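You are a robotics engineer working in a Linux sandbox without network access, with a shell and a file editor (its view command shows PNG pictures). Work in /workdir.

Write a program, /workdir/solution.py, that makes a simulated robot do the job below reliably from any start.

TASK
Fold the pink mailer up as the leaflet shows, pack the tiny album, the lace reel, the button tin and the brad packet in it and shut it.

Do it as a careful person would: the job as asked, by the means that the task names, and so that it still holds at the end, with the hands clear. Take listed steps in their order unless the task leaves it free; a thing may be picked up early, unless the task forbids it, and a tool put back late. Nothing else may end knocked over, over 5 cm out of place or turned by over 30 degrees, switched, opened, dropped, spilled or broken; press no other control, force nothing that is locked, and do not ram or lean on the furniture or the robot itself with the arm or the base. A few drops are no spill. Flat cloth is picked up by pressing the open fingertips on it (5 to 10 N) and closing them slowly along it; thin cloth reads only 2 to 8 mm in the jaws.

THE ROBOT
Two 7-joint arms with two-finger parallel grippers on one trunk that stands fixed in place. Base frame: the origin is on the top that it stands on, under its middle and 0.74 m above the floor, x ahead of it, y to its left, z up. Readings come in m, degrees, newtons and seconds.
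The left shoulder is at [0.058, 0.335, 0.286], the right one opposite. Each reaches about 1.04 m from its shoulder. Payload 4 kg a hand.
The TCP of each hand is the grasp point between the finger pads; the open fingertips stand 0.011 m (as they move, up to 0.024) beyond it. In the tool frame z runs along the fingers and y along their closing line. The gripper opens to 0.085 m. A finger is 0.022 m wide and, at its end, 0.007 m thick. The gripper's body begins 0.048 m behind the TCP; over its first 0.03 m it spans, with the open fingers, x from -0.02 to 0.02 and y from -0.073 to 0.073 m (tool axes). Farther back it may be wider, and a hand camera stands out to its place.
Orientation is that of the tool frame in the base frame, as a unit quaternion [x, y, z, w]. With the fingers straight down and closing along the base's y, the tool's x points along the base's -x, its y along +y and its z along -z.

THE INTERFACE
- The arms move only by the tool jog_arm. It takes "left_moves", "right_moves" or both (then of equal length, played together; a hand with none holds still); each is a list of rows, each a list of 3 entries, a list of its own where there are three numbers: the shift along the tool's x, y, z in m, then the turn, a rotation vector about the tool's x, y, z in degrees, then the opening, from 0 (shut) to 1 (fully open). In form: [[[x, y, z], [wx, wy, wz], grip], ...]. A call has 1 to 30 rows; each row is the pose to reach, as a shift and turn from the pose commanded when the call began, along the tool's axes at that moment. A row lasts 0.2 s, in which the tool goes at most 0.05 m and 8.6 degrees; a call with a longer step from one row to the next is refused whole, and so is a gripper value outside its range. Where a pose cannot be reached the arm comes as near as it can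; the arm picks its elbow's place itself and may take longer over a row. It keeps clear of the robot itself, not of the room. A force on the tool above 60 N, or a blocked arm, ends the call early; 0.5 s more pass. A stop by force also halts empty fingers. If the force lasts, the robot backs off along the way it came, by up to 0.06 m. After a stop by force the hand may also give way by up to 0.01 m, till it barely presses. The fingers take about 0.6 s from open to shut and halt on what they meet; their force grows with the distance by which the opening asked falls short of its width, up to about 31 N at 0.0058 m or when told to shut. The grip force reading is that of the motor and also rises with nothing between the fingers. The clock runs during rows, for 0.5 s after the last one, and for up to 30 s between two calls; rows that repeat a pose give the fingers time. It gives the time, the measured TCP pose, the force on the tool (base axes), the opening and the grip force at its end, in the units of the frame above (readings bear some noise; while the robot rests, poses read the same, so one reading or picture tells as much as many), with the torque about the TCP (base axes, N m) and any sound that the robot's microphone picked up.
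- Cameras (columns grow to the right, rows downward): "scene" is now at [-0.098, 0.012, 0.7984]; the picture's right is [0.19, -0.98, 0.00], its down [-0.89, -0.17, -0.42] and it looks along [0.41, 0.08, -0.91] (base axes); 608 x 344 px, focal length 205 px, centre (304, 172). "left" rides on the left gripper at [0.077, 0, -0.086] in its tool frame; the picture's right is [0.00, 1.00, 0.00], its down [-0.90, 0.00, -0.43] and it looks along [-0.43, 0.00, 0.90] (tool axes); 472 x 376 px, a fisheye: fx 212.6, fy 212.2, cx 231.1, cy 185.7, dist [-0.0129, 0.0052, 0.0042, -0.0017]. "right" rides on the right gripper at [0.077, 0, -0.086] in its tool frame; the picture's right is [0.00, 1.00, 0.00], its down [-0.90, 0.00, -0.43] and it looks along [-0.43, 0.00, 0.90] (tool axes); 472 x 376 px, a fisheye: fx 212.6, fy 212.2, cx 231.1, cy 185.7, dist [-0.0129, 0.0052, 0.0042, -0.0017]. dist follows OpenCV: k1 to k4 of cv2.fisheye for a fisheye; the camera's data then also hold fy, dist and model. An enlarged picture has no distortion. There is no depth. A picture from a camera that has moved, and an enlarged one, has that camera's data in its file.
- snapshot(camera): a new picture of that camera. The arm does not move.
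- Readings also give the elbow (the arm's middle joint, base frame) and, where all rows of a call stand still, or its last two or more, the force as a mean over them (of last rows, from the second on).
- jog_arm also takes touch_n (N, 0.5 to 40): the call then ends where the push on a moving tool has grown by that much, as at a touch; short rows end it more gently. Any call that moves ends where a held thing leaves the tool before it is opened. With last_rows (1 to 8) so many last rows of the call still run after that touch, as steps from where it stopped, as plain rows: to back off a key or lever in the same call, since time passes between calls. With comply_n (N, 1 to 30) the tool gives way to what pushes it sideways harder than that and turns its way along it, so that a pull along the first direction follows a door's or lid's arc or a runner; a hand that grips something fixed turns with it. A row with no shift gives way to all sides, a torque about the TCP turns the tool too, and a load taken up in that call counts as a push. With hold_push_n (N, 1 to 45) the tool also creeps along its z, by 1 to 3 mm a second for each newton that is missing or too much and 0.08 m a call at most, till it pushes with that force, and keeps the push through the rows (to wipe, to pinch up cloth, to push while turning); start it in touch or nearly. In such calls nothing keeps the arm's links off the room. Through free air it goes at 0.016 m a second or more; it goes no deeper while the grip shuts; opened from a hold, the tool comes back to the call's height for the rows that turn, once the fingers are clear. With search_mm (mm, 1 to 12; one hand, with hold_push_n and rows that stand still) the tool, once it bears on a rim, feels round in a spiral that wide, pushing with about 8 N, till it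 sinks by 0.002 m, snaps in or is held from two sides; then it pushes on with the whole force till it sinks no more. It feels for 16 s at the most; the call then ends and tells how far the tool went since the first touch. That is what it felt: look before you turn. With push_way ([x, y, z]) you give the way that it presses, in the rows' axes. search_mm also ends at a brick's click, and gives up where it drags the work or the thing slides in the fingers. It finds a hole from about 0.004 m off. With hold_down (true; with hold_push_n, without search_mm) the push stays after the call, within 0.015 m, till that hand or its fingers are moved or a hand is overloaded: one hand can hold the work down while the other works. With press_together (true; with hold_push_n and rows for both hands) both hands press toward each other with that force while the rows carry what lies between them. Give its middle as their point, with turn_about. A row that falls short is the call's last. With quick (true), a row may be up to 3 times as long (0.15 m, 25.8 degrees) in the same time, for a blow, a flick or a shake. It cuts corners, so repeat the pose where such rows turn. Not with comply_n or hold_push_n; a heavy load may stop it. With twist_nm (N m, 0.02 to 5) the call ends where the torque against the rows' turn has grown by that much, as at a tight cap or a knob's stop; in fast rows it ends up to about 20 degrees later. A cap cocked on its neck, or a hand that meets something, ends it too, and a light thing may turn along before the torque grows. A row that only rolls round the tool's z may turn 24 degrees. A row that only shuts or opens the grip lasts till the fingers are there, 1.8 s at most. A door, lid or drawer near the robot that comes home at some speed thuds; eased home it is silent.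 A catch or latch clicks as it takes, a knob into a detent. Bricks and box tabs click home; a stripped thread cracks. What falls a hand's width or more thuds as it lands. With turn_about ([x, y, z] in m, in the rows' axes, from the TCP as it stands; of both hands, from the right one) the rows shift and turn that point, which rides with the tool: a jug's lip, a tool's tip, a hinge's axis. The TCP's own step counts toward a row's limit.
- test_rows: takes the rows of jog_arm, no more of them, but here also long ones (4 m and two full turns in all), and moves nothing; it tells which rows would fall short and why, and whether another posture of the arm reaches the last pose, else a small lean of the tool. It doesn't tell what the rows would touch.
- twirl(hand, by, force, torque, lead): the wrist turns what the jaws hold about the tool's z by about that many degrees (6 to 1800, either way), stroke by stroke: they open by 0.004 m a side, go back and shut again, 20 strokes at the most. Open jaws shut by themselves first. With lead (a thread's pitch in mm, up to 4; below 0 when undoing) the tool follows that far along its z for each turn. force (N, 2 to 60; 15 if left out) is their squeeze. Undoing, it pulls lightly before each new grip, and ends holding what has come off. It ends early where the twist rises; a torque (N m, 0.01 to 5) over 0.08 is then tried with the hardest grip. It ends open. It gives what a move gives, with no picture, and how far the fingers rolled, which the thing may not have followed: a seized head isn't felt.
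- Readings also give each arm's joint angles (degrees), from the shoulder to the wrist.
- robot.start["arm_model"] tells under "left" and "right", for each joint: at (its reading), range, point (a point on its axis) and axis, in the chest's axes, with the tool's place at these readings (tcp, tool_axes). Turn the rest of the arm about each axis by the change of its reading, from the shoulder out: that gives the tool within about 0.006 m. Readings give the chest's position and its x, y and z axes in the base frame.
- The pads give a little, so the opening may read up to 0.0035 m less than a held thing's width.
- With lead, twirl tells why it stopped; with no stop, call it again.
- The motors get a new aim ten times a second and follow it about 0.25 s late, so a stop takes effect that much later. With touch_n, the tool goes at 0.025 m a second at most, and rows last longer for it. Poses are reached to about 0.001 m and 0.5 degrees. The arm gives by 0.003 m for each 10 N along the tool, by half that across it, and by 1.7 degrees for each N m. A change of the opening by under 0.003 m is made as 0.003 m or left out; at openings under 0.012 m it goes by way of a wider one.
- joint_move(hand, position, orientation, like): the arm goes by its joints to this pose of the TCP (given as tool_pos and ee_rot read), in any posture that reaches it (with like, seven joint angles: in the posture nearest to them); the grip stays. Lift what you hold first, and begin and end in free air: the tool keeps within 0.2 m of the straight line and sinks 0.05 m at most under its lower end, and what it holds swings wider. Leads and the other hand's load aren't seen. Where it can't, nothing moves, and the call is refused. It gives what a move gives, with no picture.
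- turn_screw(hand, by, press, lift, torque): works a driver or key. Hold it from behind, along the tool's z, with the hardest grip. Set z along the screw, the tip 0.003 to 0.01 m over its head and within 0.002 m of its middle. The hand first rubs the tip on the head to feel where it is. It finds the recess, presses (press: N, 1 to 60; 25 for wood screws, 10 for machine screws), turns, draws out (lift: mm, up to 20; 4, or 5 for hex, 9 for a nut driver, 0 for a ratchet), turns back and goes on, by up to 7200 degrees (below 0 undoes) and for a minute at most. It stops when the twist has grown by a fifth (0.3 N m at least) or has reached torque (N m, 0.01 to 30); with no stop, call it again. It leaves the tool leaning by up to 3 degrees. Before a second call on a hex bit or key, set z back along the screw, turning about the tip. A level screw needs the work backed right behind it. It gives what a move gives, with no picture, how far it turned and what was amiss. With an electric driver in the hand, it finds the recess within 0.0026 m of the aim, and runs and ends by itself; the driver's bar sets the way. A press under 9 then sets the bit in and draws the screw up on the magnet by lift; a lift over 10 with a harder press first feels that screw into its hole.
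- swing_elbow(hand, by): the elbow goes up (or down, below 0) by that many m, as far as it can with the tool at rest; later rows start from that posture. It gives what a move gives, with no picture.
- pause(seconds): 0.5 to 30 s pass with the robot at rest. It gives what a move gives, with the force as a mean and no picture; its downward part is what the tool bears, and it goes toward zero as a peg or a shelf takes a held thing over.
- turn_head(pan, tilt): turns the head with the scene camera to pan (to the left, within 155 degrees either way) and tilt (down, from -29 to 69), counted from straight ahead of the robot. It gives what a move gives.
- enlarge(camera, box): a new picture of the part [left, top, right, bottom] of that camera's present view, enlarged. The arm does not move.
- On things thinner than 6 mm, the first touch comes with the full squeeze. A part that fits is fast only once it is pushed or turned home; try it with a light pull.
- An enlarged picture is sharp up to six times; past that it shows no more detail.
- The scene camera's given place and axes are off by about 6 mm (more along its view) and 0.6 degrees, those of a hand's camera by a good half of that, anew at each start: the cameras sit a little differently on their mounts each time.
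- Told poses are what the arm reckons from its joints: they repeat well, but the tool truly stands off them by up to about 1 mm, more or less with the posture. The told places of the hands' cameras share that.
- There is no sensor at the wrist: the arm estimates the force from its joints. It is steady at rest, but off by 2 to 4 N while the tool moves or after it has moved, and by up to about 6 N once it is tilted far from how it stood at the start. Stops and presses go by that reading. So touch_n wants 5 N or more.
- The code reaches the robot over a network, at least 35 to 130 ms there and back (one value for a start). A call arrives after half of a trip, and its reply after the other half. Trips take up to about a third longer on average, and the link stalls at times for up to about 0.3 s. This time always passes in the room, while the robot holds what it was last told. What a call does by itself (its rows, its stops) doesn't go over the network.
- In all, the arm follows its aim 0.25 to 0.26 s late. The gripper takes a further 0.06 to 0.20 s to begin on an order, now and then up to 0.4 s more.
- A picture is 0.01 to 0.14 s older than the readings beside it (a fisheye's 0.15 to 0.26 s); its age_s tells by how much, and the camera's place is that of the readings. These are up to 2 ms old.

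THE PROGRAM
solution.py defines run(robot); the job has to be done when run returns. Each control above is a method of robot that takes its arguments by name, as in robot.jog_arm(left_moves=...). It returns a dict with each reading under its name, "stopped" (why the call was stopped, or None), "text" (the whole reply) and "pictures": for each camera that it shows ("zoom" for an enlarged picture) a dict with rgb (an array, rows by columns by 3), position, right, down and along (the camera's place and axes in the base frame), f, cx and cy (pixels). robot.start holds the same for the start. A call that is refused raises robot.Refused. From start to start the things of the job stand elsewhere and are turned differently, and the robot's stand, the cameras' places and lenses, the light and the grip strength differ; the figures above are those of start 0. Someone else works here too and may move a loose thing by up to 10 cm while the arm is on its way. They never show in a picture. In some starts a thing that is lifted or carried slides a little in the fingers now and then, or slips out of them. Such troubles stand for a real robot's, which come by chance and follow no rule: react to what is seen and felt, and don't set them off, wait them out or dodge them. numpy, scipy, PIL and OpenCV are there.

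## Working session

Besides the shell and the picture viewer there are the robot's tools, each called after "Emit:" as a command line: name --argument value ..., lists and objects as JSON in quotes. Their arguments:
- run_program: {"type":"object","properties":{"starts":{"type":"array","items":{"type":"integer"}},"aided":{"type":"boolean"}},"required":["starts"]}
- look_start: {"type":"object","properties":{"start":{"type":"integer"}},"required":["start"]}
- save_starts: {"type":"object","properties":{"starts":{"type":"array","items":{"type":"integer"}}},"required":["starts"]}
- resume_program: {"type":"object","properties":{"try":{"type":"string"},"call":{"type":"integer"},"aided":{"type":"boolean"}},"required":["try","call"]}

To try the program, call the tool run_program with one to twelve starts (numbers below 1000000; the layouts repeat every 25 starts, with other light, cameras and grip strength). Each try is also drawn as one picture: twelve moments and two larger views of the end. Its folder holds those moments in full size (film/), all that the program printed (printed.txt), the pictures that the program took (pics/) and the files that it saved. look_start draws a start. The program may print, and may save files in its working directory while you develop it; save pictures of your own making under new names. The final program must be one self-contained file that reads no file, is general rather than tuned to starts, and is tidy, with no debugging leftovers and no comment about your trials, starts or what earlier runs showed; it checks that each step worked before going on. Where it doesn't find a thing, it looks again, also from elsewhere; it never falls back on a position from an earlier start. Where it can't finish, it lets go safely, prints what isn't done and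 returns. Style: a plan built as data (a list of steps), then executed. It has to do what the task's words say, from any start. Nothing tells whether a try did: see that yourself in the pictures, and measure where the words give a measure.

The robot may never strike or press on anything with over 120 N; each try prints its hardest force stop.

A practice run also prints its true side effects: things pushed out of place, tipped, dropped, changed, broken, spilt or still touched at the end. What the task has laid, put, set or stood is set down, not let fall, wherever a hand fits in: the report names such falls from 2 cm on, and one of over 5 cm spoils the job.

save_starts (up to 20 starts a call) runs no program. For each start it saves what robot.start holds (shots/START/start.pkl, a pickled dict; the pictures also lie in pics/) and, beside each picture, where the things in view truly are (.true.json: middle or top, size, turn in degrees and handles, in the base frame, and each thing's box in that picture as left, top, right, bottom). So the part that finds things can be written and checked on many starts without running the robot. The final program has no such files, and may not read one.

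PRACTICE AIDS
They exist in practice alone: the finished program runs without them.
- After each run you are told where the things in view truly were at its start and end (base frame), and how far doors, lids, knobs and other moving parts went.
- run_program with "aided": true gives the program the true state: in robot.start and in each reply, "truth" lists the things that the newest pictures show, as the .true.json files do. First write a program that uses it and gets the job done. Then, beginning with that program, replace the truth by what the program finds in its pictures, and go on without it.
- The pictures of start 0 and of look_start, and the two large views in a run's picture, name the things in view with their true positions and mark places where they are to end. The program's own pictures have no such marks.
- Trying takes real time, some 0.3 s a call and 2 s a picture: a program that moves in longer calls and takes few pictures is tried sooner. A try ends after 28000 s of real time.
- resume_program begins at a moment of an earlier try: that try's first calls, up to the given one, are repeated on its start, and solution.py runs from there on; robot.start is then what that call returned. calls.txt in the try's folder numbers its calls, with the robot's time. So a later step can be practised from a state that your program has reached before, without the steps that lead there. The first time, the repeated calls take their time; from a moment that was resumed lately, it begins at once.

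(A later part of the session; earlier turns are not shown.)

```bash
cd /workdir; cat src/g_planner.py src/h_hands.py
```

```text
# ---------------------------------------------------------------- where to do each step

DRAG_COST = 1.0
HOLDER_HEIGHTS = (90, 45, 12, 0)
PINCHES = [(hand, s, lean) for hand in HANDS for s in SIDES for lean in (0, 22, -22)]


def arms_at(hand, places, poses):
    """rough_arm for poses of the mailer's frame, at each of its places."""
    tcp, fingers = np.array([p.p for p in poses]), np.array([p.R[:, 2] for p in poses])
    return rough_arm(hand, carry(places, tcp), carry(places * UP, fingers))


def key_poses(poses, count=7):
    """A few poses whose wrists lie as far apart as can be."""
    wrists, keys = np.array([p.p - p.R[:, 2] * HAND for p in poses]), [0]
    while len(keys) < min(count, len(poses)):
        keys.append(norm(wrists[:, None] - wrists[keys]).min(1).argmax())
    return [poses[i] for i in keys]


def holder_rooms(places, way, hand):
    """A quick estimate, for each place and holder, of the room that the other arm has."""
    balls = arms_at(hand, places, key_poses(way.poses))[1]
    room, other = arms_at(OTHER[hand], places, way.holders)
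    return np.minimum(room, norm(balls.reshape(len(places), 1, 4 * balls.shape[1], 1, 3) - other[:, :, None]).min((-1, -2)) - 96)


def tracks_through(hand, poses):
    """An arm's joint angles through these poses from many postures; with each track's least room and its unease."""
    starts, rows = postures_for(hand, poses[0]), rows_through(poses[0], poses)
    tracks = np.concatenate([starts[:, None], follow(hand, starts, rows[1:])], 1)
    strayed = norm(chain(hand, tracks)[0][:, :, 7] - np.array([row.p for row in rows])).max(1) > 3
    tracks = tracks[:, np.unique(np.linspace(0, len(rows) - 1, 24).astype(int))]
    return tracks, np.where(strayed, -99, self_room(hand, tracks).min(1)), posture_unease(tracks).mean(1)


def penalty(room):
    return np.where(room < 0, np.inf, np.clip(1 - room / 40, 0, 1) ** 2)


@dataclass
class Choice:
    """A way to do a step, with the hand and postures in which it was rehearsed."""
    room: float
    place: np.ndarray
    way: Way
    hand: str
    track: np.ndarray
    holder: Pose = None
    holder_track: np.ndarray = None

    @property
    def joints(self):
        return self.track[0]

    @property
    def cost(self):
        """What comes on top of the quick estimates if the rehearsal was a close thing."""
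        return 3.5 * np.clip(1 - self.room / 20, 0, 1)


@dataclass
class Hold:
    """A hand that bears down on the mailer: its pose in the mailer's frame, and its posture."""
    hand: str
    pose: Pose
    joints: np.ndarray


class Planner:
    """Finds places on the table at which the arms can do the steps, and ways to drag the mailer there."""

    def __init__(self, table, eye, goods):
        self.table, self.eye, self.goods = table, eye, goods
        steps = grid(span(70, 430, 20), span(-600, 600, 20), np.arange(0, 360, 10))
        places = table.out * (table.offset - steps[..., :1]) + np.cross(UP, table.out) * steps[..., 1:2]
        places[..., 2] = wrap(heading(table.out) - 90 + steps[..., 2])
        usable = (places[..., 0] > 100) & (norm(places[..., :2]) < 720)
        index = np.where(usable, np.cumsum(usable).reshape(usable.shape) - 1, -1)
        pairs = [(index[:-1], index[1:]), (index[:, :-1], index[:, 1:]), (index, np.roll(index, 1, 2))]
        links = np.concatenate([np.c_[a.ravel(), b.ravel()] for a, b in pairs])
        self.places, self.links = places[usable], links[(links >= 0).all(1)]

    @staticmethod
    def distance(a, b):
        return norm(np.concatenate([(a - b)[..., :2], 3 * wrap(a - b)[..., 2:]], -1))

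    def nearest(self, place):
        return self.distance(self.places, place).argmin()

    def lying_room(self, places, angles):
        """How far the mailer is from other things, from the robot and from tipping over the edge."""
        points = outline_cloud(angles)
        room = np.minimum(self.table.room(carry(places, points[points[:, 2] < 40])).min(-1),
                          self.table.inside(carry(places, cloud(angles).mean(0))))
        raised = points[points[:, 2] > 12][::3]
        for post in [0 * X, *SHOULDER.values()] if len(raised) else []:
            room = np.minimum(room, norm(carry(places, raised)[..., :2] - post[:2]).min(-1) - 55)
        return room

    def way_room(self, places, way, hand):
        """A quick estimate of the room that the arms have for a way, at each place."""
        room = np.full(len(places), 60.0)
        if way.on_table:
            room[self.table.inside(carry(places, flat_points(way.on_table))).min(-1) < 4] = -99
        if way.off_table:
            room[self.table.inside(carry(places, flat_points(way.off_table))).max(-1) > -4] = -99
        low = np.concatenate([p.p + HAND_BALLS[:, :3] @ p.R.T for p in way.poses + way.holders])
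        low = low[low[:, 2] - np.resize(HAND_BALLS[:, 3], len(low)) < 28]
        live = np.flatnonzero(room > 0)
        if len(low):
            low = low[np.unique(np.round(low[:, :2] / 30), axis=0, return_index=True)[1]]
            room[live] = np.minimum(room[live], 2 * (self.table.room(carry(places[live], low)).min(-1) - 12))
            live = np.flatnonzero(room > 0)
        room[live] = np.minimum(room[live], arms_at(hand, places[live], key_poses(way.poses))[0].min(-1))
        if way.holders:
            live = live[room[live] > -10]
            room[live] = np.minimum(room[live], holder_rooms(places[live], way, hand).max(-1))
        return room

    def step_cost(self, places, step, options, angles):
        """What it costs to do a step at each place, given its options (way, hand)."""
        cost = penalty(2 * (self.lying_room(places, angles) - 4)) + np.clip((320 - norm(places[:, :2])) / 50, 0, 3)
        if step.good:
            cost += 3 * penalty(norm((carry(places, outline_cloud(angles)) - self.goods[step.good].place)[..., :2]).min(-1) / 2.8)
        live = np.flatnonzero(np.isfinite(cost))
        cost[live] += penalty(np.max([self.way_room(places[live], *option) for option in options], 0))
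        askew = 1 - cos(places[:, 2] + 90 - heading(places - self.eye))
        return cost + 0.1 * askew + 3 * np.maximum(askew - 0.6, 0)

    def look_ahead(self, plan, options):
        """For each step and place: the cost of doing it there and all the rest, and of the rest alone."""
        angles, costs = dict(FLAT), []
        for step in plan:
            costs.append(self.step_cost(self.places, step, options(step, angles), angles) if angles["front wall"] > 80 else 0)
            angles.update(step.leaves)
        table, rest = {}, np.zeros(len(self.places))
        for step, cost in zip(plan[::-1], costs[::-1]):
            table[step.name] = (cost + rest, rest)
            rest = np.minimum(cost + rest, DRAG_COST + np.min(cost + rest))
        return table

    def rehearse(self, place, way, hand, holders=(), before=(), beside=TUCKED):
        """Runs a stroke on the arm model from many postures, beside each pose of the other hand, and keeps the roomiest."""
        poses = list(before) + [pose.at(place) for pose in way.poses]
        tracks, room, unease = tracks_through(hand, poses)
        balls = arm_balls(hand, tracks)
        room = np.minimum(room, (self.table.clearance(balls[:, :, -8:]) - 70).min((1, 2)))
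        best, other = None, OTHER[hand]
        for pose in holders or [None]:
            others, other_room, other_unease = (beside[None, None], np.inf, 0) if pose is None else tracks_through(
                other, [pose.at(place).shifted(UP * z) for z in HOLDER_HEIGHTS])
            apart = gaps(balls[:, None], ARM_RADII, arm_balls(other, others[:, -1])[None, :, None], ARM_RADII).min(-1)
            rooms = np.minimum(np.minimum(room[:, None], apart), other_room)
            i, j = np.unravel_index((np.minimum(rooms, 45) - unease[:, None] - other_unease).argmax(), rooms.shape)
            if best is None or rooms[i, j] > best.room + 10 and best.room < 30:
                best = Choice(rooms[i, j], place, way, hand, tracks[i], pose, others[j])
        return best

    def choose(self, place, options, hold=None):
        """The best of the options (way, hand) at this place; keeping the hold that is on counts for one."""
        def keeps(way, hand):
            return bool(hold) and hold.hand != hand and any(pose is hold.pose for pose in way.holders)

        rooms = [self.way_room(place[None], *option)[0] for option in options]
        order = sorted(range(len(options)), key=lambda i: -rooms[i] - 30 * keeps(*options[i]))
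        best = None
        for way, hand in (options[i] for i in order[:6] if rooms[i] > -40):
            choice = keeps(way, hand) and self.rehearse(place, way, hand, beside=hold.joints)
            if not choice or choice.room < 22:
                ranks = np.argsort(-np.minimum(holder_rooms(place[None], way, hand)[0], 60), kind="stable") if way.holders else []
                anew = self.rehearse(place, way, hand, [way.holders[i] for i in ranks[:4]])
                choice = choice if choice and choice.room > anew.room - 5 else anew
            if best is None or choice.room > best.room + 5:
                best = choice
            if best.room > 20:
                break
        return best if best and best.room > 0 else None

    def pinch_room(self, places, pinch):
        hand, s, lean = pinch
        pose = pinch_front_wall(s, lean, 0)
        room, balls = arms_at(hand, places, [pose, pose.shifted(UP * 80)])
        twist = wrap(places[:, 2] + heading(s * X) - heading(balls[:, 0, 1] - SHOULDER[hand]))
        return np.minimum(room.min(-1), 3 * (158 - abs(twist)))

    def route(self, place, angles, goal_cost, options, limit):
        """The first drag (pinch, places, rehearsal) of the cheapest way to where one of the options can be done.

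        Returns None if that, with the goal's own cost, isn't under the limit.
        """
        pinches = list(PINCHES)
        while pinches and (leg := self.first_leg(place, angles, goal_cost, options, limit, pinches)):
            (hand, s, lean), path = leg
            places = np.concatenate([path[:1]] + [self.between(a, b, 20)[1:] for a, b in zip(path, path[1:])])
            grip, over = pinch_front_wall(s, lean, 0), pinch_front_wall(s, lean, 0).shifted(UP * 75)
            choice = self.rehearse(place, Way([]), hand, before=[over.at(place), *map(grip.at, places), over.at(places[-1])])
            if choice.room > 3:
                return (s, lean), places[1:], choice
            pinches.remove(leg[0])
        return None

    def first_leg(self, place, angles, goal_cost, options, limit, pinches):
        def toll(places):
            return 1 + (np.maximum(28 - self.lying_room(places, angles), 0) / 5) ** 2

        n, (a, b), here = len(self.places), self.links.T, self.nearest(place)
        tolls = toll(self.places)
        edges = []
        for layer, pinch in enumerate(pinches, 1):
            room = self.pinch_room(self.places, pinch)
            room[here] = min(self.pinch_room(place[None], pinch)[0], room[here] + 20)
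            price = tolls + 4 * penalty(room) + (pinch[2] != 0) / 4
            cost = self.distance(self.places[a], self.places[b]) * (price[a] + price[b]) / 3000
            ok, stops = np.isfinite(cost), np.flatnonzero((room > 0) & ((tolls < 8) | (np.arange(n) == here)))
            edges += [np.c_[a[ok] + layer * n, b[ok] + layer * n, cost[ok]],
                      np.c_[stops, stops + layer * n, DRAG_COST / 2 + penalty(room[stops]) / 4]]
        edges = np.concatenate(edges)
        graph = sparse.csr_matrix((edges[:, 2], edges[:, :2].T.astype(int)), shape=(n * (len(pinches) + 1),) * 2)
        spent, came_from = dijkstra(graph, directed=False, indices=here, return_predecessors=True)
        total, nodes = spent[:n] + goal_cost, []
        total[self.distance(self.places, place) < 15] = np.inf
        for _ in range(20):
            goal = total.argmin()
            if total[goal] >= limit:
                break
            choice = self.choose(self.places[goal], options)
            if choice and total[goal] + choice.cost < limit:
                limit, nodes = total[goal] + choice.cost, [goal]
            total[self.distance(self.places, self.places[goal]) < 35] = np.inf
        if not nodes:
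            return None
        while nodes[0] != here:
            nodes.insert(0, came_from[nodes[0]])
        if len(nodes) == 1:
            return max(pinches, key=lambda pinch: self.pinch_room(place[None], pinch)[0]), [place, self.places[here]]
        leg = list(itertools.takewhile(lambda node: node >= n, nodes[1:]))
        pinch = pinches[leg[0] // n - 1]
        return pinch, self.straighten([place] + [self.places[node % n] for node in leg[len(leg) > 1:]],
                                      lambda places: toll(places) + 4 * penalty(self.pinch_room(places, pinch)))

    def between(self, a, b, step):
        return a + np.r_[(b - a)[:2], wrap(b - a)[2]] * span(0, 1, step / max(self.distance(a, b), step))[:, None]

    def straighten(self, path, price):
        def cost(a, b):
            return self.distance(a, b) * price(self.between(a, b, 8)).mean()

        spent = np.r_[0, np.cumsum([min(cost(a, b), 1e5) for a, b in zip(path, path[1:])])]
        kept = [0]
        while kept[-1] < len(path) - 1:
            i = kept[-1]
            kept.append(next(j for j in range(len(path) - 1, i, -1) if j == i + 1 or cost(path[i], path[j]) <= spent[j] - spent[i]))
        return [path[i] for i in kept]


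# ---------------------------------------------------------------- moving

class Hands:
    """Moves the hands through poses of the base frame."""

    def __init__(self, robot):
        self.robot, self.now, self.heard = robot, robot.start, ""
        self.aim = {hand: self.measured(hand) for hand in HANDS}

    def call(self, name, **args):
        reply = getattr(self.robot, name)(**args)
        if "left_tool_pos" in reply:
            self.now = reply
        self.heard += str(reply.get("heard", ""))
        return reply

    def measured(self, hand):
        return Pose(1000 * np.array(self.now[hand + "_tool_pos"]), Rotation.from_quat(self.now[hand + "_ee_rot"]).as_matrix(),
                    min(FULL_GAP, self.width(hand)))

    def width(self, hand):
        return 1000 * self.now[hand + "_width"]

    def load(self, hand):
        """How hard the hand bears down."""
        return self.now[hand + "_ft_force"][2]

    def joints(self, hand):
        return np.array(self.now[hand + "_joint angles"])

    def balls(self, hands=HANDS):
        return np.concatenate([np.c_[arm_balls(hand, self.joints(hand)), ARM_RADII] for hand in hands])

    def resync(self, hand):
        self.aim[hand] = self.measured(hand).opened(self.aim[hand].gap)

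    def go(self, hand, path, step=48.0, **options):
        """Jogs along a path; returns why it stopped short, or None."""
        rows, restarts = rows_through(self.aim[hand], path, step), 0
        while rows:
            start, part, rows = self.aim[hand], rows[:30], rows[30:]
            moves = [[(start.R.T @ (pose.p - start.p) / 1000).tolist(),
                      np.degrees(Rotation.from_matrix(start.R.T @ pose.R).as_rotvec()).tolist(),
                      float(np.clip(pose.gap / FULL_GAP, 0, 1))] for pose in part]
            reply = self.call("jog_arm", **{hand + "_moves": moves}, **options)
            self.aim[hand] = part[-1]
            why = reply["stopped"] or next((key for key in reply if key.startswith(hand + " hand out of reach")), None)
            if why:
                self.resync(hand)
                restarts += 1
                if "left the tool" not in why or restarts > 2 + len(path):
                    return why
                # Card that springs off the fingers reads as a lost grip; the stroke goes on from that row.
                row = int(why.split()[3])
                rows = rows_through(self.aim[hand], part[row - 1:] + rows, step)
        return None

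    def grip(self, hand, gap):
        self.go(hand, [self.aim[hand].opened(gap)])

    def bear_down(self, hand, path, force, stay=False):
        """Presses down with a hand that is nearly in touch, and keeps doing so if it is to stay."""
        self.go(hand, path, hold_push_n=force, hold_down=stay, push_way=(path[0].R.T @ -UP).tolist())

    def shy_from(self, hand, other):
        """Draws away from the other arm's balls if they are too near for the robot to plan a move."""
        lines = arm_balls(hand, self.joints(hand))[:, None] - other
        apart = norm(lines) - ARM_RADII[:, None] - ARM_RADII
        if apart.min() < 18:
            away = unit(lines.reshape(-1, 3)[apart.argmin()] * vec(1, 1, 0))
            self.go(hand, [self.aim[hand].shifted(away * (30 - apart.min()) + UP * 10)])

    def stops_near(self, hand, joints):
        """Postures higher up, farther out and parked, by way of which an arm can get to or from this one."""
        places, _, R = chain(hand, joints)
        here, stops = Pose(places[7], R, 0), [np.r_[PARKED[:6], joints[6]]]
        for way in (UP, unit(vec(0.2, SHOULDER[hand][1] / 330, 0.7))):
            stops += list(follow(hand, joints[None], [here.shifted(way * d) for d in (50, 100, 160, 220)])[0, 1::2])
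        return [q for q in stops if self_room(hand, q) > 0]

    def fly(self, hand, goal, joints, scenery, bulk=0.0):
        """Goes by the joints to a pose in this posture, round the scenery's points and the other arm.

        bulk is how much a held thing stands out from the fingertips.
        """
        other = arm_balls(OTHER[hand], self.joints(OTHER[hand]))
        self.shy_from(hand, other)
        start, tree = self.joints(hand), cKDTree(scenery)
        radii = ARM_RADII + bulk * (np.arange(len(ARM_RADII)) == 0)

        def cost(a, b):
            track = a + (b - a) * span(0, 1, 4 / max(abs(b - a).max(), 8))[:, None]
            balls = arm_balls(hand, track)
            room = np.min([self_room(hand, track) + 12, gaps(balls, radii, other, ARM_RADII),
                           (np.minimum(tree.query(balls)[0], balls[..., 2]) - radii).min(-1)], 0)
            travel = norm(np.diff(balls, axis=0)).max(-1)
            return 150 + travel @ (1 + np.exp(np.minimum((16 - np.minimum(room[1:], room[:-1])) / 5, 12)))

        stops = [start, joints] + self.stops_near(hand, start) + self.stops_near(hand, joints)
        costs = np.array([[cost(a, b) if i < j else 0 for j, b in enumerate(stops)] for i, a in enumerate(stops)])
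        came_from, at = dijkstra(costs, directed=False, indices=1, return_predecessors=True)[1], 0
        while at != 1:
            at = came_from[at]
            if not self.hop(hand, stops[at], goal if at == 1 else None):
                return False
        return True

    def hop(self, hand, joints, pose=None, halvings=3):
        """Goes straight by the joints; in halves where the tool would swing wide or the robot refuses."""
        start = self.joints(hand)
        places, _, R = chain(hand, start + (joints - start) * np.linspace(0, 1, 20)[:, None])
        tcp, pose = places[:, 7], pose or Pose(places[-1, 7], R[-1], 0)
        line = tcp[0] + (tcp[-1] - tcp[0]) * np.linspace(0, 1, 20)[:, None]
        if norm(tcp[:, None] - line).min(1).max() < 175 and tcp[:, 2].min() > min(tcp[0, 2], tcp[-1, 2]) - 35:
            with contextlib.suppress(self.robot.Refused):
                reply = self.call("joint_move", hand=hand, position=(pose.p / 1000).tolist(), like=joints.tolist(),
                                  orientation=Rotation.from_matrix(pose.R).as_quat().tolist())
                self.aim[hand] = (self.measured(hand) if reply["stopped"] else pose).opened(self.aim[hand].gap)
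                return not reply["stopped"]
        return (halvings > 0 and self.hop(hand, (start + joints) / 2, None, halvings - 1)
                and self.hop(hand, joints, pose, halvings - 1))
```

```bash
cd /workdir; cat src/d_vision.py src/e_goods.py
```

```text
# ---------------------------------------------------------------- pictures

PINK = 0.05
TABLE_TINT = vec(1.07, 1, 0.87)


class Picture:
    """A picture with its camera. A mount error is a shift and a turn in the camera's own axes."""

    def __init__(self, data, mount, balls, gains=1.0):
        self.data, self.mount = data, mount
        raw = cv2.GaussianBlur(data["rgb"].astype(np.float32), (0, 0), 0.7)
        red, green, blue = cv2.split((raw + 4) * np.float32(gains))
        # In an overexposed picture the card's red is cut off first; what is left of its pinkness restores it.
        red += (raw[..., 0] > 250) * (raw[..., 1] < 250) * np.maximum(np.minimum(4 * (red - 2 * green + blue), 1.38 * green - red), 0)
        self.rgb, self.pink = cv2.merge([red, green, blue]), (red - 2 * green + blue) / (red + green + blue)
        self.card = np.clip((self.pink - PINK) / 0.04 + 0.5, 0, 1) * (blue > 0.8 * green) * (red < 2.2 * green)
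        self.warm = np.log(red / blue)
        self.eye, axes = self.camera(mount)
        self.clear = np.ones(self.pink.shape, np.float32)
        for middle, radius in zip(balls[:, :3], balls[:, 3]):
            if (middle - self.eye) @ axes[:, 2] > 2 * radius + 25:
                ring = toward(np.arange(0, 360, 30)) @ aimed(middle, middle - self.eye, axes[:, 0]).R.T
                cv2.fillConvexPoly(self.clear, np.int32(self.pixels(middle + ring * (radius + 8))), 0)

    def gains(self):
        """What the colours must be multiplied by for the table, the brightest thing round the robot, to have its usual tint."""
        pixels = self.pixels(plane(span(40, 440, 8), span(-500, 500, 8)))
        colours = np.stack([sample(channel, pixels) for channel in cv2.split(self.rgb)], -1)[sample(self.clear, pixels) > 0.99]
        colours = colours[(colours[:, 1] > 0.85 * np.percentile(np.r_[colours[:, 1], 0], 90)) & (colours.max(1) < 254)]
        return TABLE_TINT / np.median(colours / colours[:, 1:2], 0) if len(colours) > 50 else 1.0

    def camera(self, mount):
        axes = np.column_stack([self.data[k] for k in ("right", "down", "along")])
        return 1000 * np.array(self.data["position"]) + axes @ mount[:3], axes @ turn(mount[3:], norm(mount[3:]))

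    def pixels(self, points, mount=None):
        eye, axes = self.camera(self.mount if mount is None else mount)
        d, data = (points - eye) @ axes, self.data
        if "dist" in data:
            angle = np.arctan2(norm(d[..., :2]), d[..., 2])[..., None]
            flat = unit(d[..., :2]) * angle * np.polyval(np.r_[data["dist"][::-1], 1], angle ** 2)
        else:
            flat = d[..., :2] / np.maximum(d[..., 2:], 1)
        return flat * vec(data["f"], data.get("fy", data["f"])) + vec(data["cx"], data["cy"]) - 0.5

    def scale(self, point):
        """Pixels to a mm at this point."""
        return self.data["f"] / norm(point - self.eye)

    def step_down(self, image, pixels, normals, reach):
        """Where the image falls most along each normal, within reach: how far on, and the levels before and after."""
        offsets = np.arange(-np.ceil(reach) - 3, np.ceil(reach) + 3.1, 0.5)
        line = pixels[:, None] + normals[:, None] * offsets[:, None]
        sideways = normals[:, None, ::-1] * [1, -1]
        profile = np.mean([sample(image, line + sideways * k) for k in (-1.5, 0, 1.5)], 0)
        fall = profile[:, 4:-8] - profile[:, 8:-4]
        i, n = fall[:, 1:-1].argmax(1) + 1, np.arange(len(pixels))
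        before, at, after = (fall[n, i + k] for k in (-1, 0, 1))
        nudge = np.clip((after - before) / (2 * np.maximum(2 * at - before - after, 1e-9)), -1, 1)
        return offsets[i + 6] + nudge / 2, profile[n, i], np.min([profile[n, i + k] for k in (8, 10, 12)], 0)


def sample(image, pixels):
    """The image's values at these pixels, or 0 outside it."""
    return ndimage.map_coordinates(image, [pixels[..., 1], pixels[..., 0]], order=1)


def solve(residuals, guess, prior, spread):
    """Robust Gauss-Newton steps; residuals are in mm. Returns the values and how uncertain each stays."""
    for _ in range(3):
        r = residuals(guess)
        J = np.column_stack([(residuals(guess + d) - r) / 0.05 for d in 0.05 * np.eye(len(guess))])
        weight = 1 / (1 + (r / max(0.6, 1.5 * np.median(abs(r)))) ** 2) / 4
        normal = J.T @ (J * weight[:, None]) + np.diag(spread ** -2.0)
        guess = guess - np.linalg.solve(normal, J.T @ (weight * r) + (guess - prior) / spread ** 2)
    return guess, np.sqrt(np.diag(np.linalg.inv(normal)))


# ---------------------------------------------------------------- seeing the mailer

def stencil(outline):
    image = np.zeros((660, 660), np.uint8)
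    return cv2.fillPoly(image, [np.int32(np.round(outline)) + 330], 1).astype(bool)


def cut_marks(name):
    """Which points of a panel's rim lie on a cut edge rather than on a crease."""
    u, v = np.int32(np.round(RIMS[name][0] + 2.5 * RIMS[name][1])[:, :2].T) + 330
    return ~np.any([STENCILS[i, v, u] for i, other in enumerate(PANELS) if other == PANELS[name][0] or PANELS[other][0] == name], 0)


STENCILS = np.array([stencil(panel[3]) for panel in PANELS.values()])
RIM_PANEL = np.concatenate([[i] * len(RIMS[name][0]) for i, name in enumerate(PANELS)])
RIM_POINT, RIM_OUT = (np.concatenate([RIMS[name][k] for name in PANELS]) for k in (0, 1))
RIM_CUT = np.concatenate([cut_marks(name) for name in PANELS])


def first_hit(frames, eye, points):
    """How far beyond each point the ray from the eye first meets the card; all in the mailer's frame."""
    R, t = frames
    start, way = (eye - t)[:, None] @ R, unit(points - eye) @ R
    length = -start[..., 2] / np.where(abs(way[..., 2]) < 1e-6, 1e-6, way[..., 2])
    u, v = (np.clip(start[..., k] + way[..., k] * length + 330.5, 0, 659).astype(int) for k in (0, 1))
    return np.where(STENCILS[np.arange(len(R))[:, None], v, u], length, np.inf).min(0) - norm(points - eye)


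def rims(frames, eye):
    """The rims of the faces that are turned to the eye, and which way is outward from each."""
    R, t = frames
    side = np.sign(np.sum((eye - t) * R[..., 2], 1))[RIM_PANEL, None]
    return (np.einsum("nij,nj->ni", R[RIM_PANEL], RIM_POINT + UP * side * CARD / 2) + t[RIM_PANEL],
            np.einsum("nij,nj->ni", R[RIM_PANEL], RIM_OUT))


class Outline:
    """The card's edges, looked for within reach of where they should be.

    An edge shows against the background, or as a dull line on the pink where its cut face is turned to the eye.
    A panel that is seen edge-on shows none.
    """

    def __init__(self, picture, place, angles, reach):
        self.picture, self.eye, frames = picture, uncarry(place, picture.eye), folded(angles)
        points, out = rims(frames, self.eye)
        rays, along = unit(points - self.eye), np.einsum("nij,nj->ni", frames[0][RIM_PANEL], np.cross(UP, RIM_OUT))
        across = unit(np.cross(along, rays))
        across *= np.sign(np.sum(across * out, 1, keepdims=True))
        shows = np.all([np.isinf(first_hit(frames, self.eye, points + across * d)) for d in (3, 4 + reach / 2)], 0)
        if reach < 7:
            shows |= RIM_CUT & (np.sum(out * rays, 1) < -0.55) & (first_hit(frames, self.eye, points + across * 1.5) > -4)
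        shows &= abs(np.sum(frames[0][RIM_PANEL, :, 2] * rays, 1)) > 0.07
        pixels = picture.pixels(carry(place, points))
        chosen = np.flatnonzero(shows & (norm(across) > 0.5) & (sample(picture.clear, pixels) > 0.5))
        pixels, normals = pixels[chosen], picture.pixels(carry(place, points + across))[chosen] - pixels[chosen]
        scale, normals = norm(normals), unit(normals)
        offset, inside, outside = picture.step_down(picture.pink, pixels, normals, reach * picture.scale(place * vec(1, 1, 0)))
        self.panel = RIM_PANEL[chosen]
        self.found = (inside > PINK) & (outside < inside - 0.045) & (abs(offset) < reach * scale + 0.5)
        self.index, self.seen, self.normals = (a[self.found] for a in (chosen, pixels + normals * offset[:, None], normals / scale[:, None]))

    def misses(self, place, angles, mount=None):
        """How far the edges that were found lie from where these values put them."""
        points = carry(place, rims(folded(angles), self.eye)[0][self.index])
        return np.sum((self.picture.pixels(points, mount) - self.seen) * self.normals, 1)

    def share(self, name="floor"):
        """How much was found of the edges of a panel and of all that hang on it."""
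        family = [name]
        for other, panel in PANELS.items():
            family += [other] * (panel[0] in family)
        own = self.found[np.isin(list(PANELS), family)[self.panel]]
        return (own.sum() + 3) / (len(own) + 3)


def cover(picture, place, angles, names=PANELS):
    """The pixels that the named panels cover."""
    mask = np.zeros(picture.card.shape, np.uint8)
    for R, t, name in zip(*folded(angles), PANELS):
        if name in names:
            cv2.fillPoly(mask, [np.int32(16 * picture.pixels(carry(place, flat_points(PANELS[name][3]) @ R.T + t)))], 1, shift=4)
    return mask


def agreement(picture, place, angles):
    """How well the mailer, so placed and folded, covers the pink and meets its edges; an edge counts only once."""
    scale, outline = picture.scale(place * vec(1, 1, 0)), Outline(picture, place, angles, 3)
    edges = np.zeros(picture.card.shape, np.uint8)
    for pixel in np.int32(outline.seen * 16).tolist():
        cv2.circle(edges, pixel, int(64 * scale), 1, -1, shift=4)
    area = np.sum((picture.card - 0.5) * picture.clear * cover(picture, place, angles)) / 40 + edges.sum() / 90
    return area / scale ** 2 - 0.45 * np.sum(~outline.found)


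def refine(picture, place, angles, give, reaches):
    """Fits the place, and the angles of the panels that may give by so many degrees, to the edges."""
    def unpack(values):
        return values[:3], {**angles, **{name: np.clip(a, *swing_range(name)) for name, a in zip(give, values[3:])}}

    values = prior = np.r_[place, [angles[name] for name in give]]
    for reach in reaches:
        outline = Outline(picture, *unpack(values), reach)
        if outline.found.sum() > 10:
            values = solve(lambda v: outline.misses(*unpack(v)), values, prior, np.r_[10, 10, 4, list(give.values())])[0]
    return unpack(values)


def fit_mailer(picture, place, guesses, loose, watched):
    """The place and angles that explain a picture, starting from guesses at the angles of which the first is the likeliest.

    Only the loose panels can have turned. The watched ones are tried at all angles, and others whose edges are missed
    at those that are not much farther folded.
    """
    def give(angles):
        return {name: 6.0 if name in watched else 3.0 if abs(angles[name]) > 8 else 0.7 for name in loose}

    fits = [refine(picture, place, angles, give(angles), (14, 8, 5, 4)) for angles in guesses]
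    place, angles = fits[np.argmax([agreement(picture, *fit) + 3 * (fit is fits[0]) for fit in fits])]
    for _ in range(4):
        outline = Outline(picture, place, angles, 3.5)
        doubts = [name for name in loose if "top" not in name and (name in watched or outline.share(name) < 0.7)]
        turns = [(name, a) for name in doubts for a in span(*swing_range(name), 4)
                 if abs(a - angles[name]) > 3 and (name in watched or a < max(guess[name] for guess in guesses) + 35)]
        gains = [agreement(picture, place, {**angles, name: a}) - (3 if name in watched else 5) for name, a in turns]
        if not turns or max(gains) < agreement(picture, place, angles):
            break
        name, a = turns[np.argmax(gains)]
        place, angles = refine(picture, place, {**angles, name: a}, {**give(angles), name: 6.0}, (6, 4))
    return refine(picture, place, angles, give(angles), (3,))


def search_mailer(picture, angles, near=None):
    """The place at which the mailer, so folded, lies most in the pink; anywhere, or within a hand's width of `near`."""
    pink, points = np.maximum(picture.card, 0.5 * (1 - picture.clear)), cloud(angles)

    def best_near(place, reach, swing, step, thin):
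        places = place + grid(span(-reach, reach, step), span(-reach, reach, step), span(-swing, swing, step / 2)).reshape(-1, 3)
        blurred = cv2.GaussianBlur(pink, (0, 0), max(0.5, 0.4 * step * picture.scale(place * vec(1, 1, 0))))
        score = sample(blurred, picture.pixels(carry(places, points[::thin]))).mean(1)
        return score.max(), places[score.argmax()]

    def home_in(place, reach):
        for search in ((reach, 30, 20, 4), (21, 10, 7, 2), (6, 3, 2, 1)):
            score, place = best_near(place, *search)
        return score, place

    if near is not None:
        return home_in(near, 140)[1]
    cells = plane(span(0, 750, 10), span(-600, 600, 10))
    density = ndimage.gaussian_filter(sample(pink * picture.clear, picture.pixels(cells)), 10)
    middle = cells.reshape(-1, 3)[density.argmax()]
    return max((home_in(middle + UP * yaw, 220) for yaw in range(0, 360, 60)), key=lambda found: found[0])[1]


def fit_mounts(looks, cameras):
    """Fits the cameras' mounts to looks at the flat mailer. A look is (rough place, {camera: picture}).

    Returns the mounts and the place in the last look.
    """
    n = len(cameras)
    values = prior = np.r_[np.zeros(6 * n), np.concatenate([place for place, _ in looks])]
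    spread = np.r_[np.concatenate([np.repeat([6, 0.6] if c == "scene" else [3.5, 0.35], 3) for c in cameras]),
                   np.full(3 * len(looks), 50)]

    def unpack(values):
        return dict(zip(cameras, values[:6 * n].reshape(-1, 6))), values[6 * n:].reshape(-1, 3)

    for reach in (22, 12, 6, 3, 2):
        mounts, places = unpack(values)
        matches = []
        for i, (_, pictures) in enumerate(looks):
            for camera, picture in pictures.items():
                picture.mount = mounts[camera]
                matches.append((i, camera, Outline(picture, places[i], FLAT, reach)))

        def residuals(values):
            mounts, places = unpack(values)
            return np.concatenate([outline.misses(places[i], FLAT, mounts[camera]) for i, camera, outline in matches])

        values = solve(residuals, values, prior, spread)[0]
    mounts, places = unpack(values)
    return mounts, places[-1]


# ---------------------------------------------------------------- seeing the table

class Table:
    """The table's edge beside the flat mailer, and how far each spot is from the other things on the table."""
    CELL, CORNER = 5.0, vec(-300, -800)

    def __init__(self, picture, place):
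        cells = plane(*(c + self.CELL * np.arange(n) for c, n in zip(self.CORNER, (240, 320))))
        pixels = picture.pixels(cells)
        beyond = ndimage.distance_transform_edt(~STENCILS.any(0))
        local = uncarry(place, cells)[..., :2] + 330
        from_mailer = ndimage.map_coordinates(beyond, [local[..., 1], local[..., 0]], order=1, cval=99)
        known = (sample(picture.clear, pixels) > 0.99) & (from_mailer > 8)
        warm = sample(picture.warm, pixels)
        near = known & (from_mailer < 50)
        self.woody = max(np.percentile(warm[near], 40), 0.18) + 0.25
        wood = warm > self.woody
        self.white = np.median([sample(channel, pixels[near & ~wood]) for channel in cv2.split(picture.rgb)], 1)
        self.find_edge(picture, cells, np.where(wood, 1, -1) * known * (norm(cells - place * vec(1, 1, 0)) < 480))
        shade = np.log(sample(picture.rgb[..., 1], pixels) + 1)
        marked = abs(shade - ndimage.median_filter(shade, 7)) > 0.12
        things = ndimage.binary_opening(wood & known, np.ones((2, 2))) | (marked & ndimage.binary_erosion(known, iterations=2))
        things = ndimage.binary_closing(things & (self.inside(cells) > 12), np.ones((9, 9))) & (from_mailer > 4)
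        self.things = ndimage.binary_opening(ndimage.binary_fill_holes(things), np.ones((5, 5)))
        self.free = self.CELL * (ndimage.distance_transform_edt(~self.things) - ndimage.distance_transform_edt(self.things))

    def find_edge(self, picture, cells, votes):
        best = 0
        for out in toward(np.arange(-180, 180, 1.5)):
            profile = np.bincount(np.int32((cells @ out).ravel() / 5 + 300), votes.ravel(), 600)
            before = np.cumsum(profile) - profile
            contrast = np.maximum(profile.sum() - before, 0) * np.maximum(-before, 0)
            if contrast.max() > best:
                best, self.out, self.offset = contrast.max(), out, 5 * (contrast.argmax() - 300)
        along = np.cross(UP, self.out)
        middle = np.mean(cells[votes != 0] @ along)
        for reach in (14, 6):
            marks = span(middle - 450, middle + 450, 6)
            points = self.out * self.offset + along * marks[:, None]
            pixels = picture.pixels(points)
            normals = picture.pixels(points + self.out) - pixels
            offset, inner, outer = picture.step_down(-picture.warm, pixels, unit(normals), reach * norm(normals).mean())
            good = (inner - outer > 0.25) & (sample(picture.clear, pixels) > 0.5)
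            good &= sample(picture.pink, pixels - 8 * normals) < PINK
            if good.sum() < 20:
                raise GiveUp("the table's edge was not found")
            miss = (offset / norm(normals))[good]
            shift, slope = solve(lambda v: v[0] + v[1] * marks[good] / 100 - miss, vec(0, 0), 0, vec(50, 50))[0]
            self.out, self.offset = unit(self.out - along * slope / 100), self.offset + shift
            along = np.cross(UP, self.out)

    def inside(self, points):
        """How far points lie within the edge."""
        return self.offset - points @ self.out

    def clearance(self, points):
        """How far points lie over the table or beside it."""
        return np.hypot(np.maximum(points[..., 2], 0), np.minimum(self.inside(points), 0))

    def room(self, points):
        """How far points lie from the other things."""
        i, j = np.moveaxis(np.int32((points[..., :2] - self.CORNER) / self.CELL + 0.5), -1, 0)
        return self.free[np.clip(i, 0, self.free.shape[0] - 1), np.clip(j, 0, self.free.shape[1] - 1)]


# ---------------------------------------------------------------- the goods

GRIP_HEIGHT, CARRY_HEIGHT, PLATTER = 9.0, 82.0, 4.0


@dataclass
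class Good:
    """Its size across the grip, along it and up; its slot in the mailer; and the grips (camera side, lean) that fit there.

    `tint` tells from log colours, relative to the table's, how much a pixel is like its top, without the `spine` if it has one.
    """
    width: float
    length: float
    height: float
    round: bool
    slot: tuple
    grips: tuple
    tint: callable
    spine: float = 0.0

    def distance(self, points):
        """How far points of its own frame lie outside it, seen from above."""
        if self.round:
            return norm(points[..., :2]) - self.width / 2
        beyond = abs(points[..., :2]) - vec(self.width, self.length) / 2
        return norm(np.maximum(beyond, 0)) + np.minimum(beyond.max(-1), 0)

    def rim(self):
        """Points round its coloured part, with their outward directions."""
        if self.round:
            out = toward(np.arange(0, 360, 9))
            return out * self.width / 2, out
        points, out = rim_of(np.array(both_halves([(self.width, self.spine - self.length), (self.width, self.length - self.spine)])) / 2, 5)
        return points[norm(out) > 0], out[norm(out) > 0]


@dataclass
class Spot:
    """Where a good lies: its place, the height of what it lies on, and whether that is the mailer's floor."""
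    place: np.ndarray
    floor: float
    packed: bool = False


BACK_ROW, FRONT_ROW = ((-1, 14), (-1, 30)), ((-1, 6), (1, 10))
GOODS = {
    "tiny album": Good(70, 54, 20, False, (26, 29), BACK_ROW, lambda r, g, b: np.clip((r - g - 0.55) / 0.35, 0, 1), spine=7),
    "lace reel": Good(46, 46, 19, True, (-36, -26), FRONT_ROW, lambda r, g, b: np.minimum(r, b) / 0.15),
    "button tin": Good(44, 44, 19, True, (36, -26), FRONT_ROW, lambda r, g, b: np.clip((b - r) / 0.15, -1, 2)),
    "brad packet": Good(36, 52, 18, False, (-43, 29), BACK_ROW,
                        lambda r, g, b: np.clip((g - np.maximum(r, b) + 0.05) / 0.2, 0, 1) * np.exp(g + 1.7)),
}
PLAINEST_FIRST = ("tiny album", "brad packet", "button tin", "lace reel")


def likeness(picture, good, table):
    return good.tint(*cv2.split(np.log(picture.rgb / table.white).astype(np.float32)))


def spot_good(picture, good, table, taken):
    """A few places on the table, clear of those that are taken, where a patch of a good's size and colour stands out."""
    cells = plane(span(-100, 860, 4), span(-800, 800, 4), PLATTER + good.height)
    pixels = picture.pixels(cells)
    like, clear = sample(likeness(picture, good, table), pixels), sample(picture.clear, pixels) > 0.5
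    inside = ndimage.gaussian_filter(like, 3)
    ring = np.round(toward(np.arange(0, 360, 22.5))[:, :2] * (np.hypot(good.width, good.length * (not good.round)) / 2 + 7) / 4)
    steps = np.sort([np.clip(inside - np.roll(like, shift, (0, 1)), -1, 1) for shift in ring.astype(int)], 0)
    score = ndimage.gaussian_filter(steps[1:9].mean(0) + np.clip(inside, 0, 2) / 6, 1.5)
    score *= ndimage.binary_erosion(clear, iterations=3) & (table.inside(cells) > 0)
    if taken:
        score *= np.interp(norm(cells - np.mean(taken, 0) * vec(1, 1, 0)), [150, 600], [1, 0.4])
    found = list(taken)
    for _ in range(4):
        for place in found:
            score[norm((cells - place)[..., :2]) < 36] = -1
        found.append(cells.reshape(-1, 3)[score.argmax()] * vec(1, 1, 0))
    return found[len(taken):]


def fit_good(picture, good, table, spot, mailer, may_flip):
    """Fits a good's outline near a spot; returns its place, or None if it isn't there.

    `mailer` is (place, angles). A spine lies at the good's +y end; which end that is may be decided anew.
    """
    like, (rim, out) = likeness(picture, good, table), good.rim()
    top = UP * (spot.floor + good.height)
    eye = uncarry(mailer[0], picture.eye)
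    walls = [name for name, beyond in (("front wall", -eye[1]), ("left outer wall", -eye[0]), ("right outer wall", eye[0])) if beyond > 80]
    free = picture.clear * (1 - spot.packed * cv2.dilate(cover(picture, *mailer, walls), np.ones((15, 15))))

    def contrast(places, widths):
        points, normals = carry(places, rim + top), carry(places * UP, out)
        steps = [sample(like, picture.pixels(points - normals * d)) - sample(like, picture.pixels(points + normals * d)) for d in widths]
        shown = sample(free, picture.pixels(points)) > 0.5
        return np.sum(np.clip(steps, -1, 1).mean(0) * shown, -1) / np.maximum(shown.sum(-1), 0.4 * len(rim))

    place = spot.place
    for reach, step, swing, widths in ((24, 4, 90, (3, 7)), (4, 1.5, 8, (1.5, 4)), (1.5, 0.5, 2, (1, 2.5))):
        yaws = [0] if good.round else span(-swing, swing, 2.5 * step)
        places = place + grid(span(-reach, reach, step), span(-reach, reach, step), yaws).reshape(-1, 3)
        place = places[contrast(places, widths).argmax()]
    if contrast(place[None], (2.5, 4))[0] < 0.55:
        return None
    if good.spine and may_flip:
        strips = picture.pixels(carry(place, plane(span(-25, 25, 2), vec(-1, 1) * good.length / 2) + top))
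        red, blue = (np.log(np.median(sample(picture.rgb[..., k], strips), 0) / table.white[k] + 0.01) for k in (0, 2))
        unlike = abs(blue - red + 0.12) + 0.6 * abs(red + 1)
        place[2] = wrap(place[2] + 180 * (unlike[0] < unlike[1]))
    return place + toward(place[2] + 90) * good.spine / 2
```

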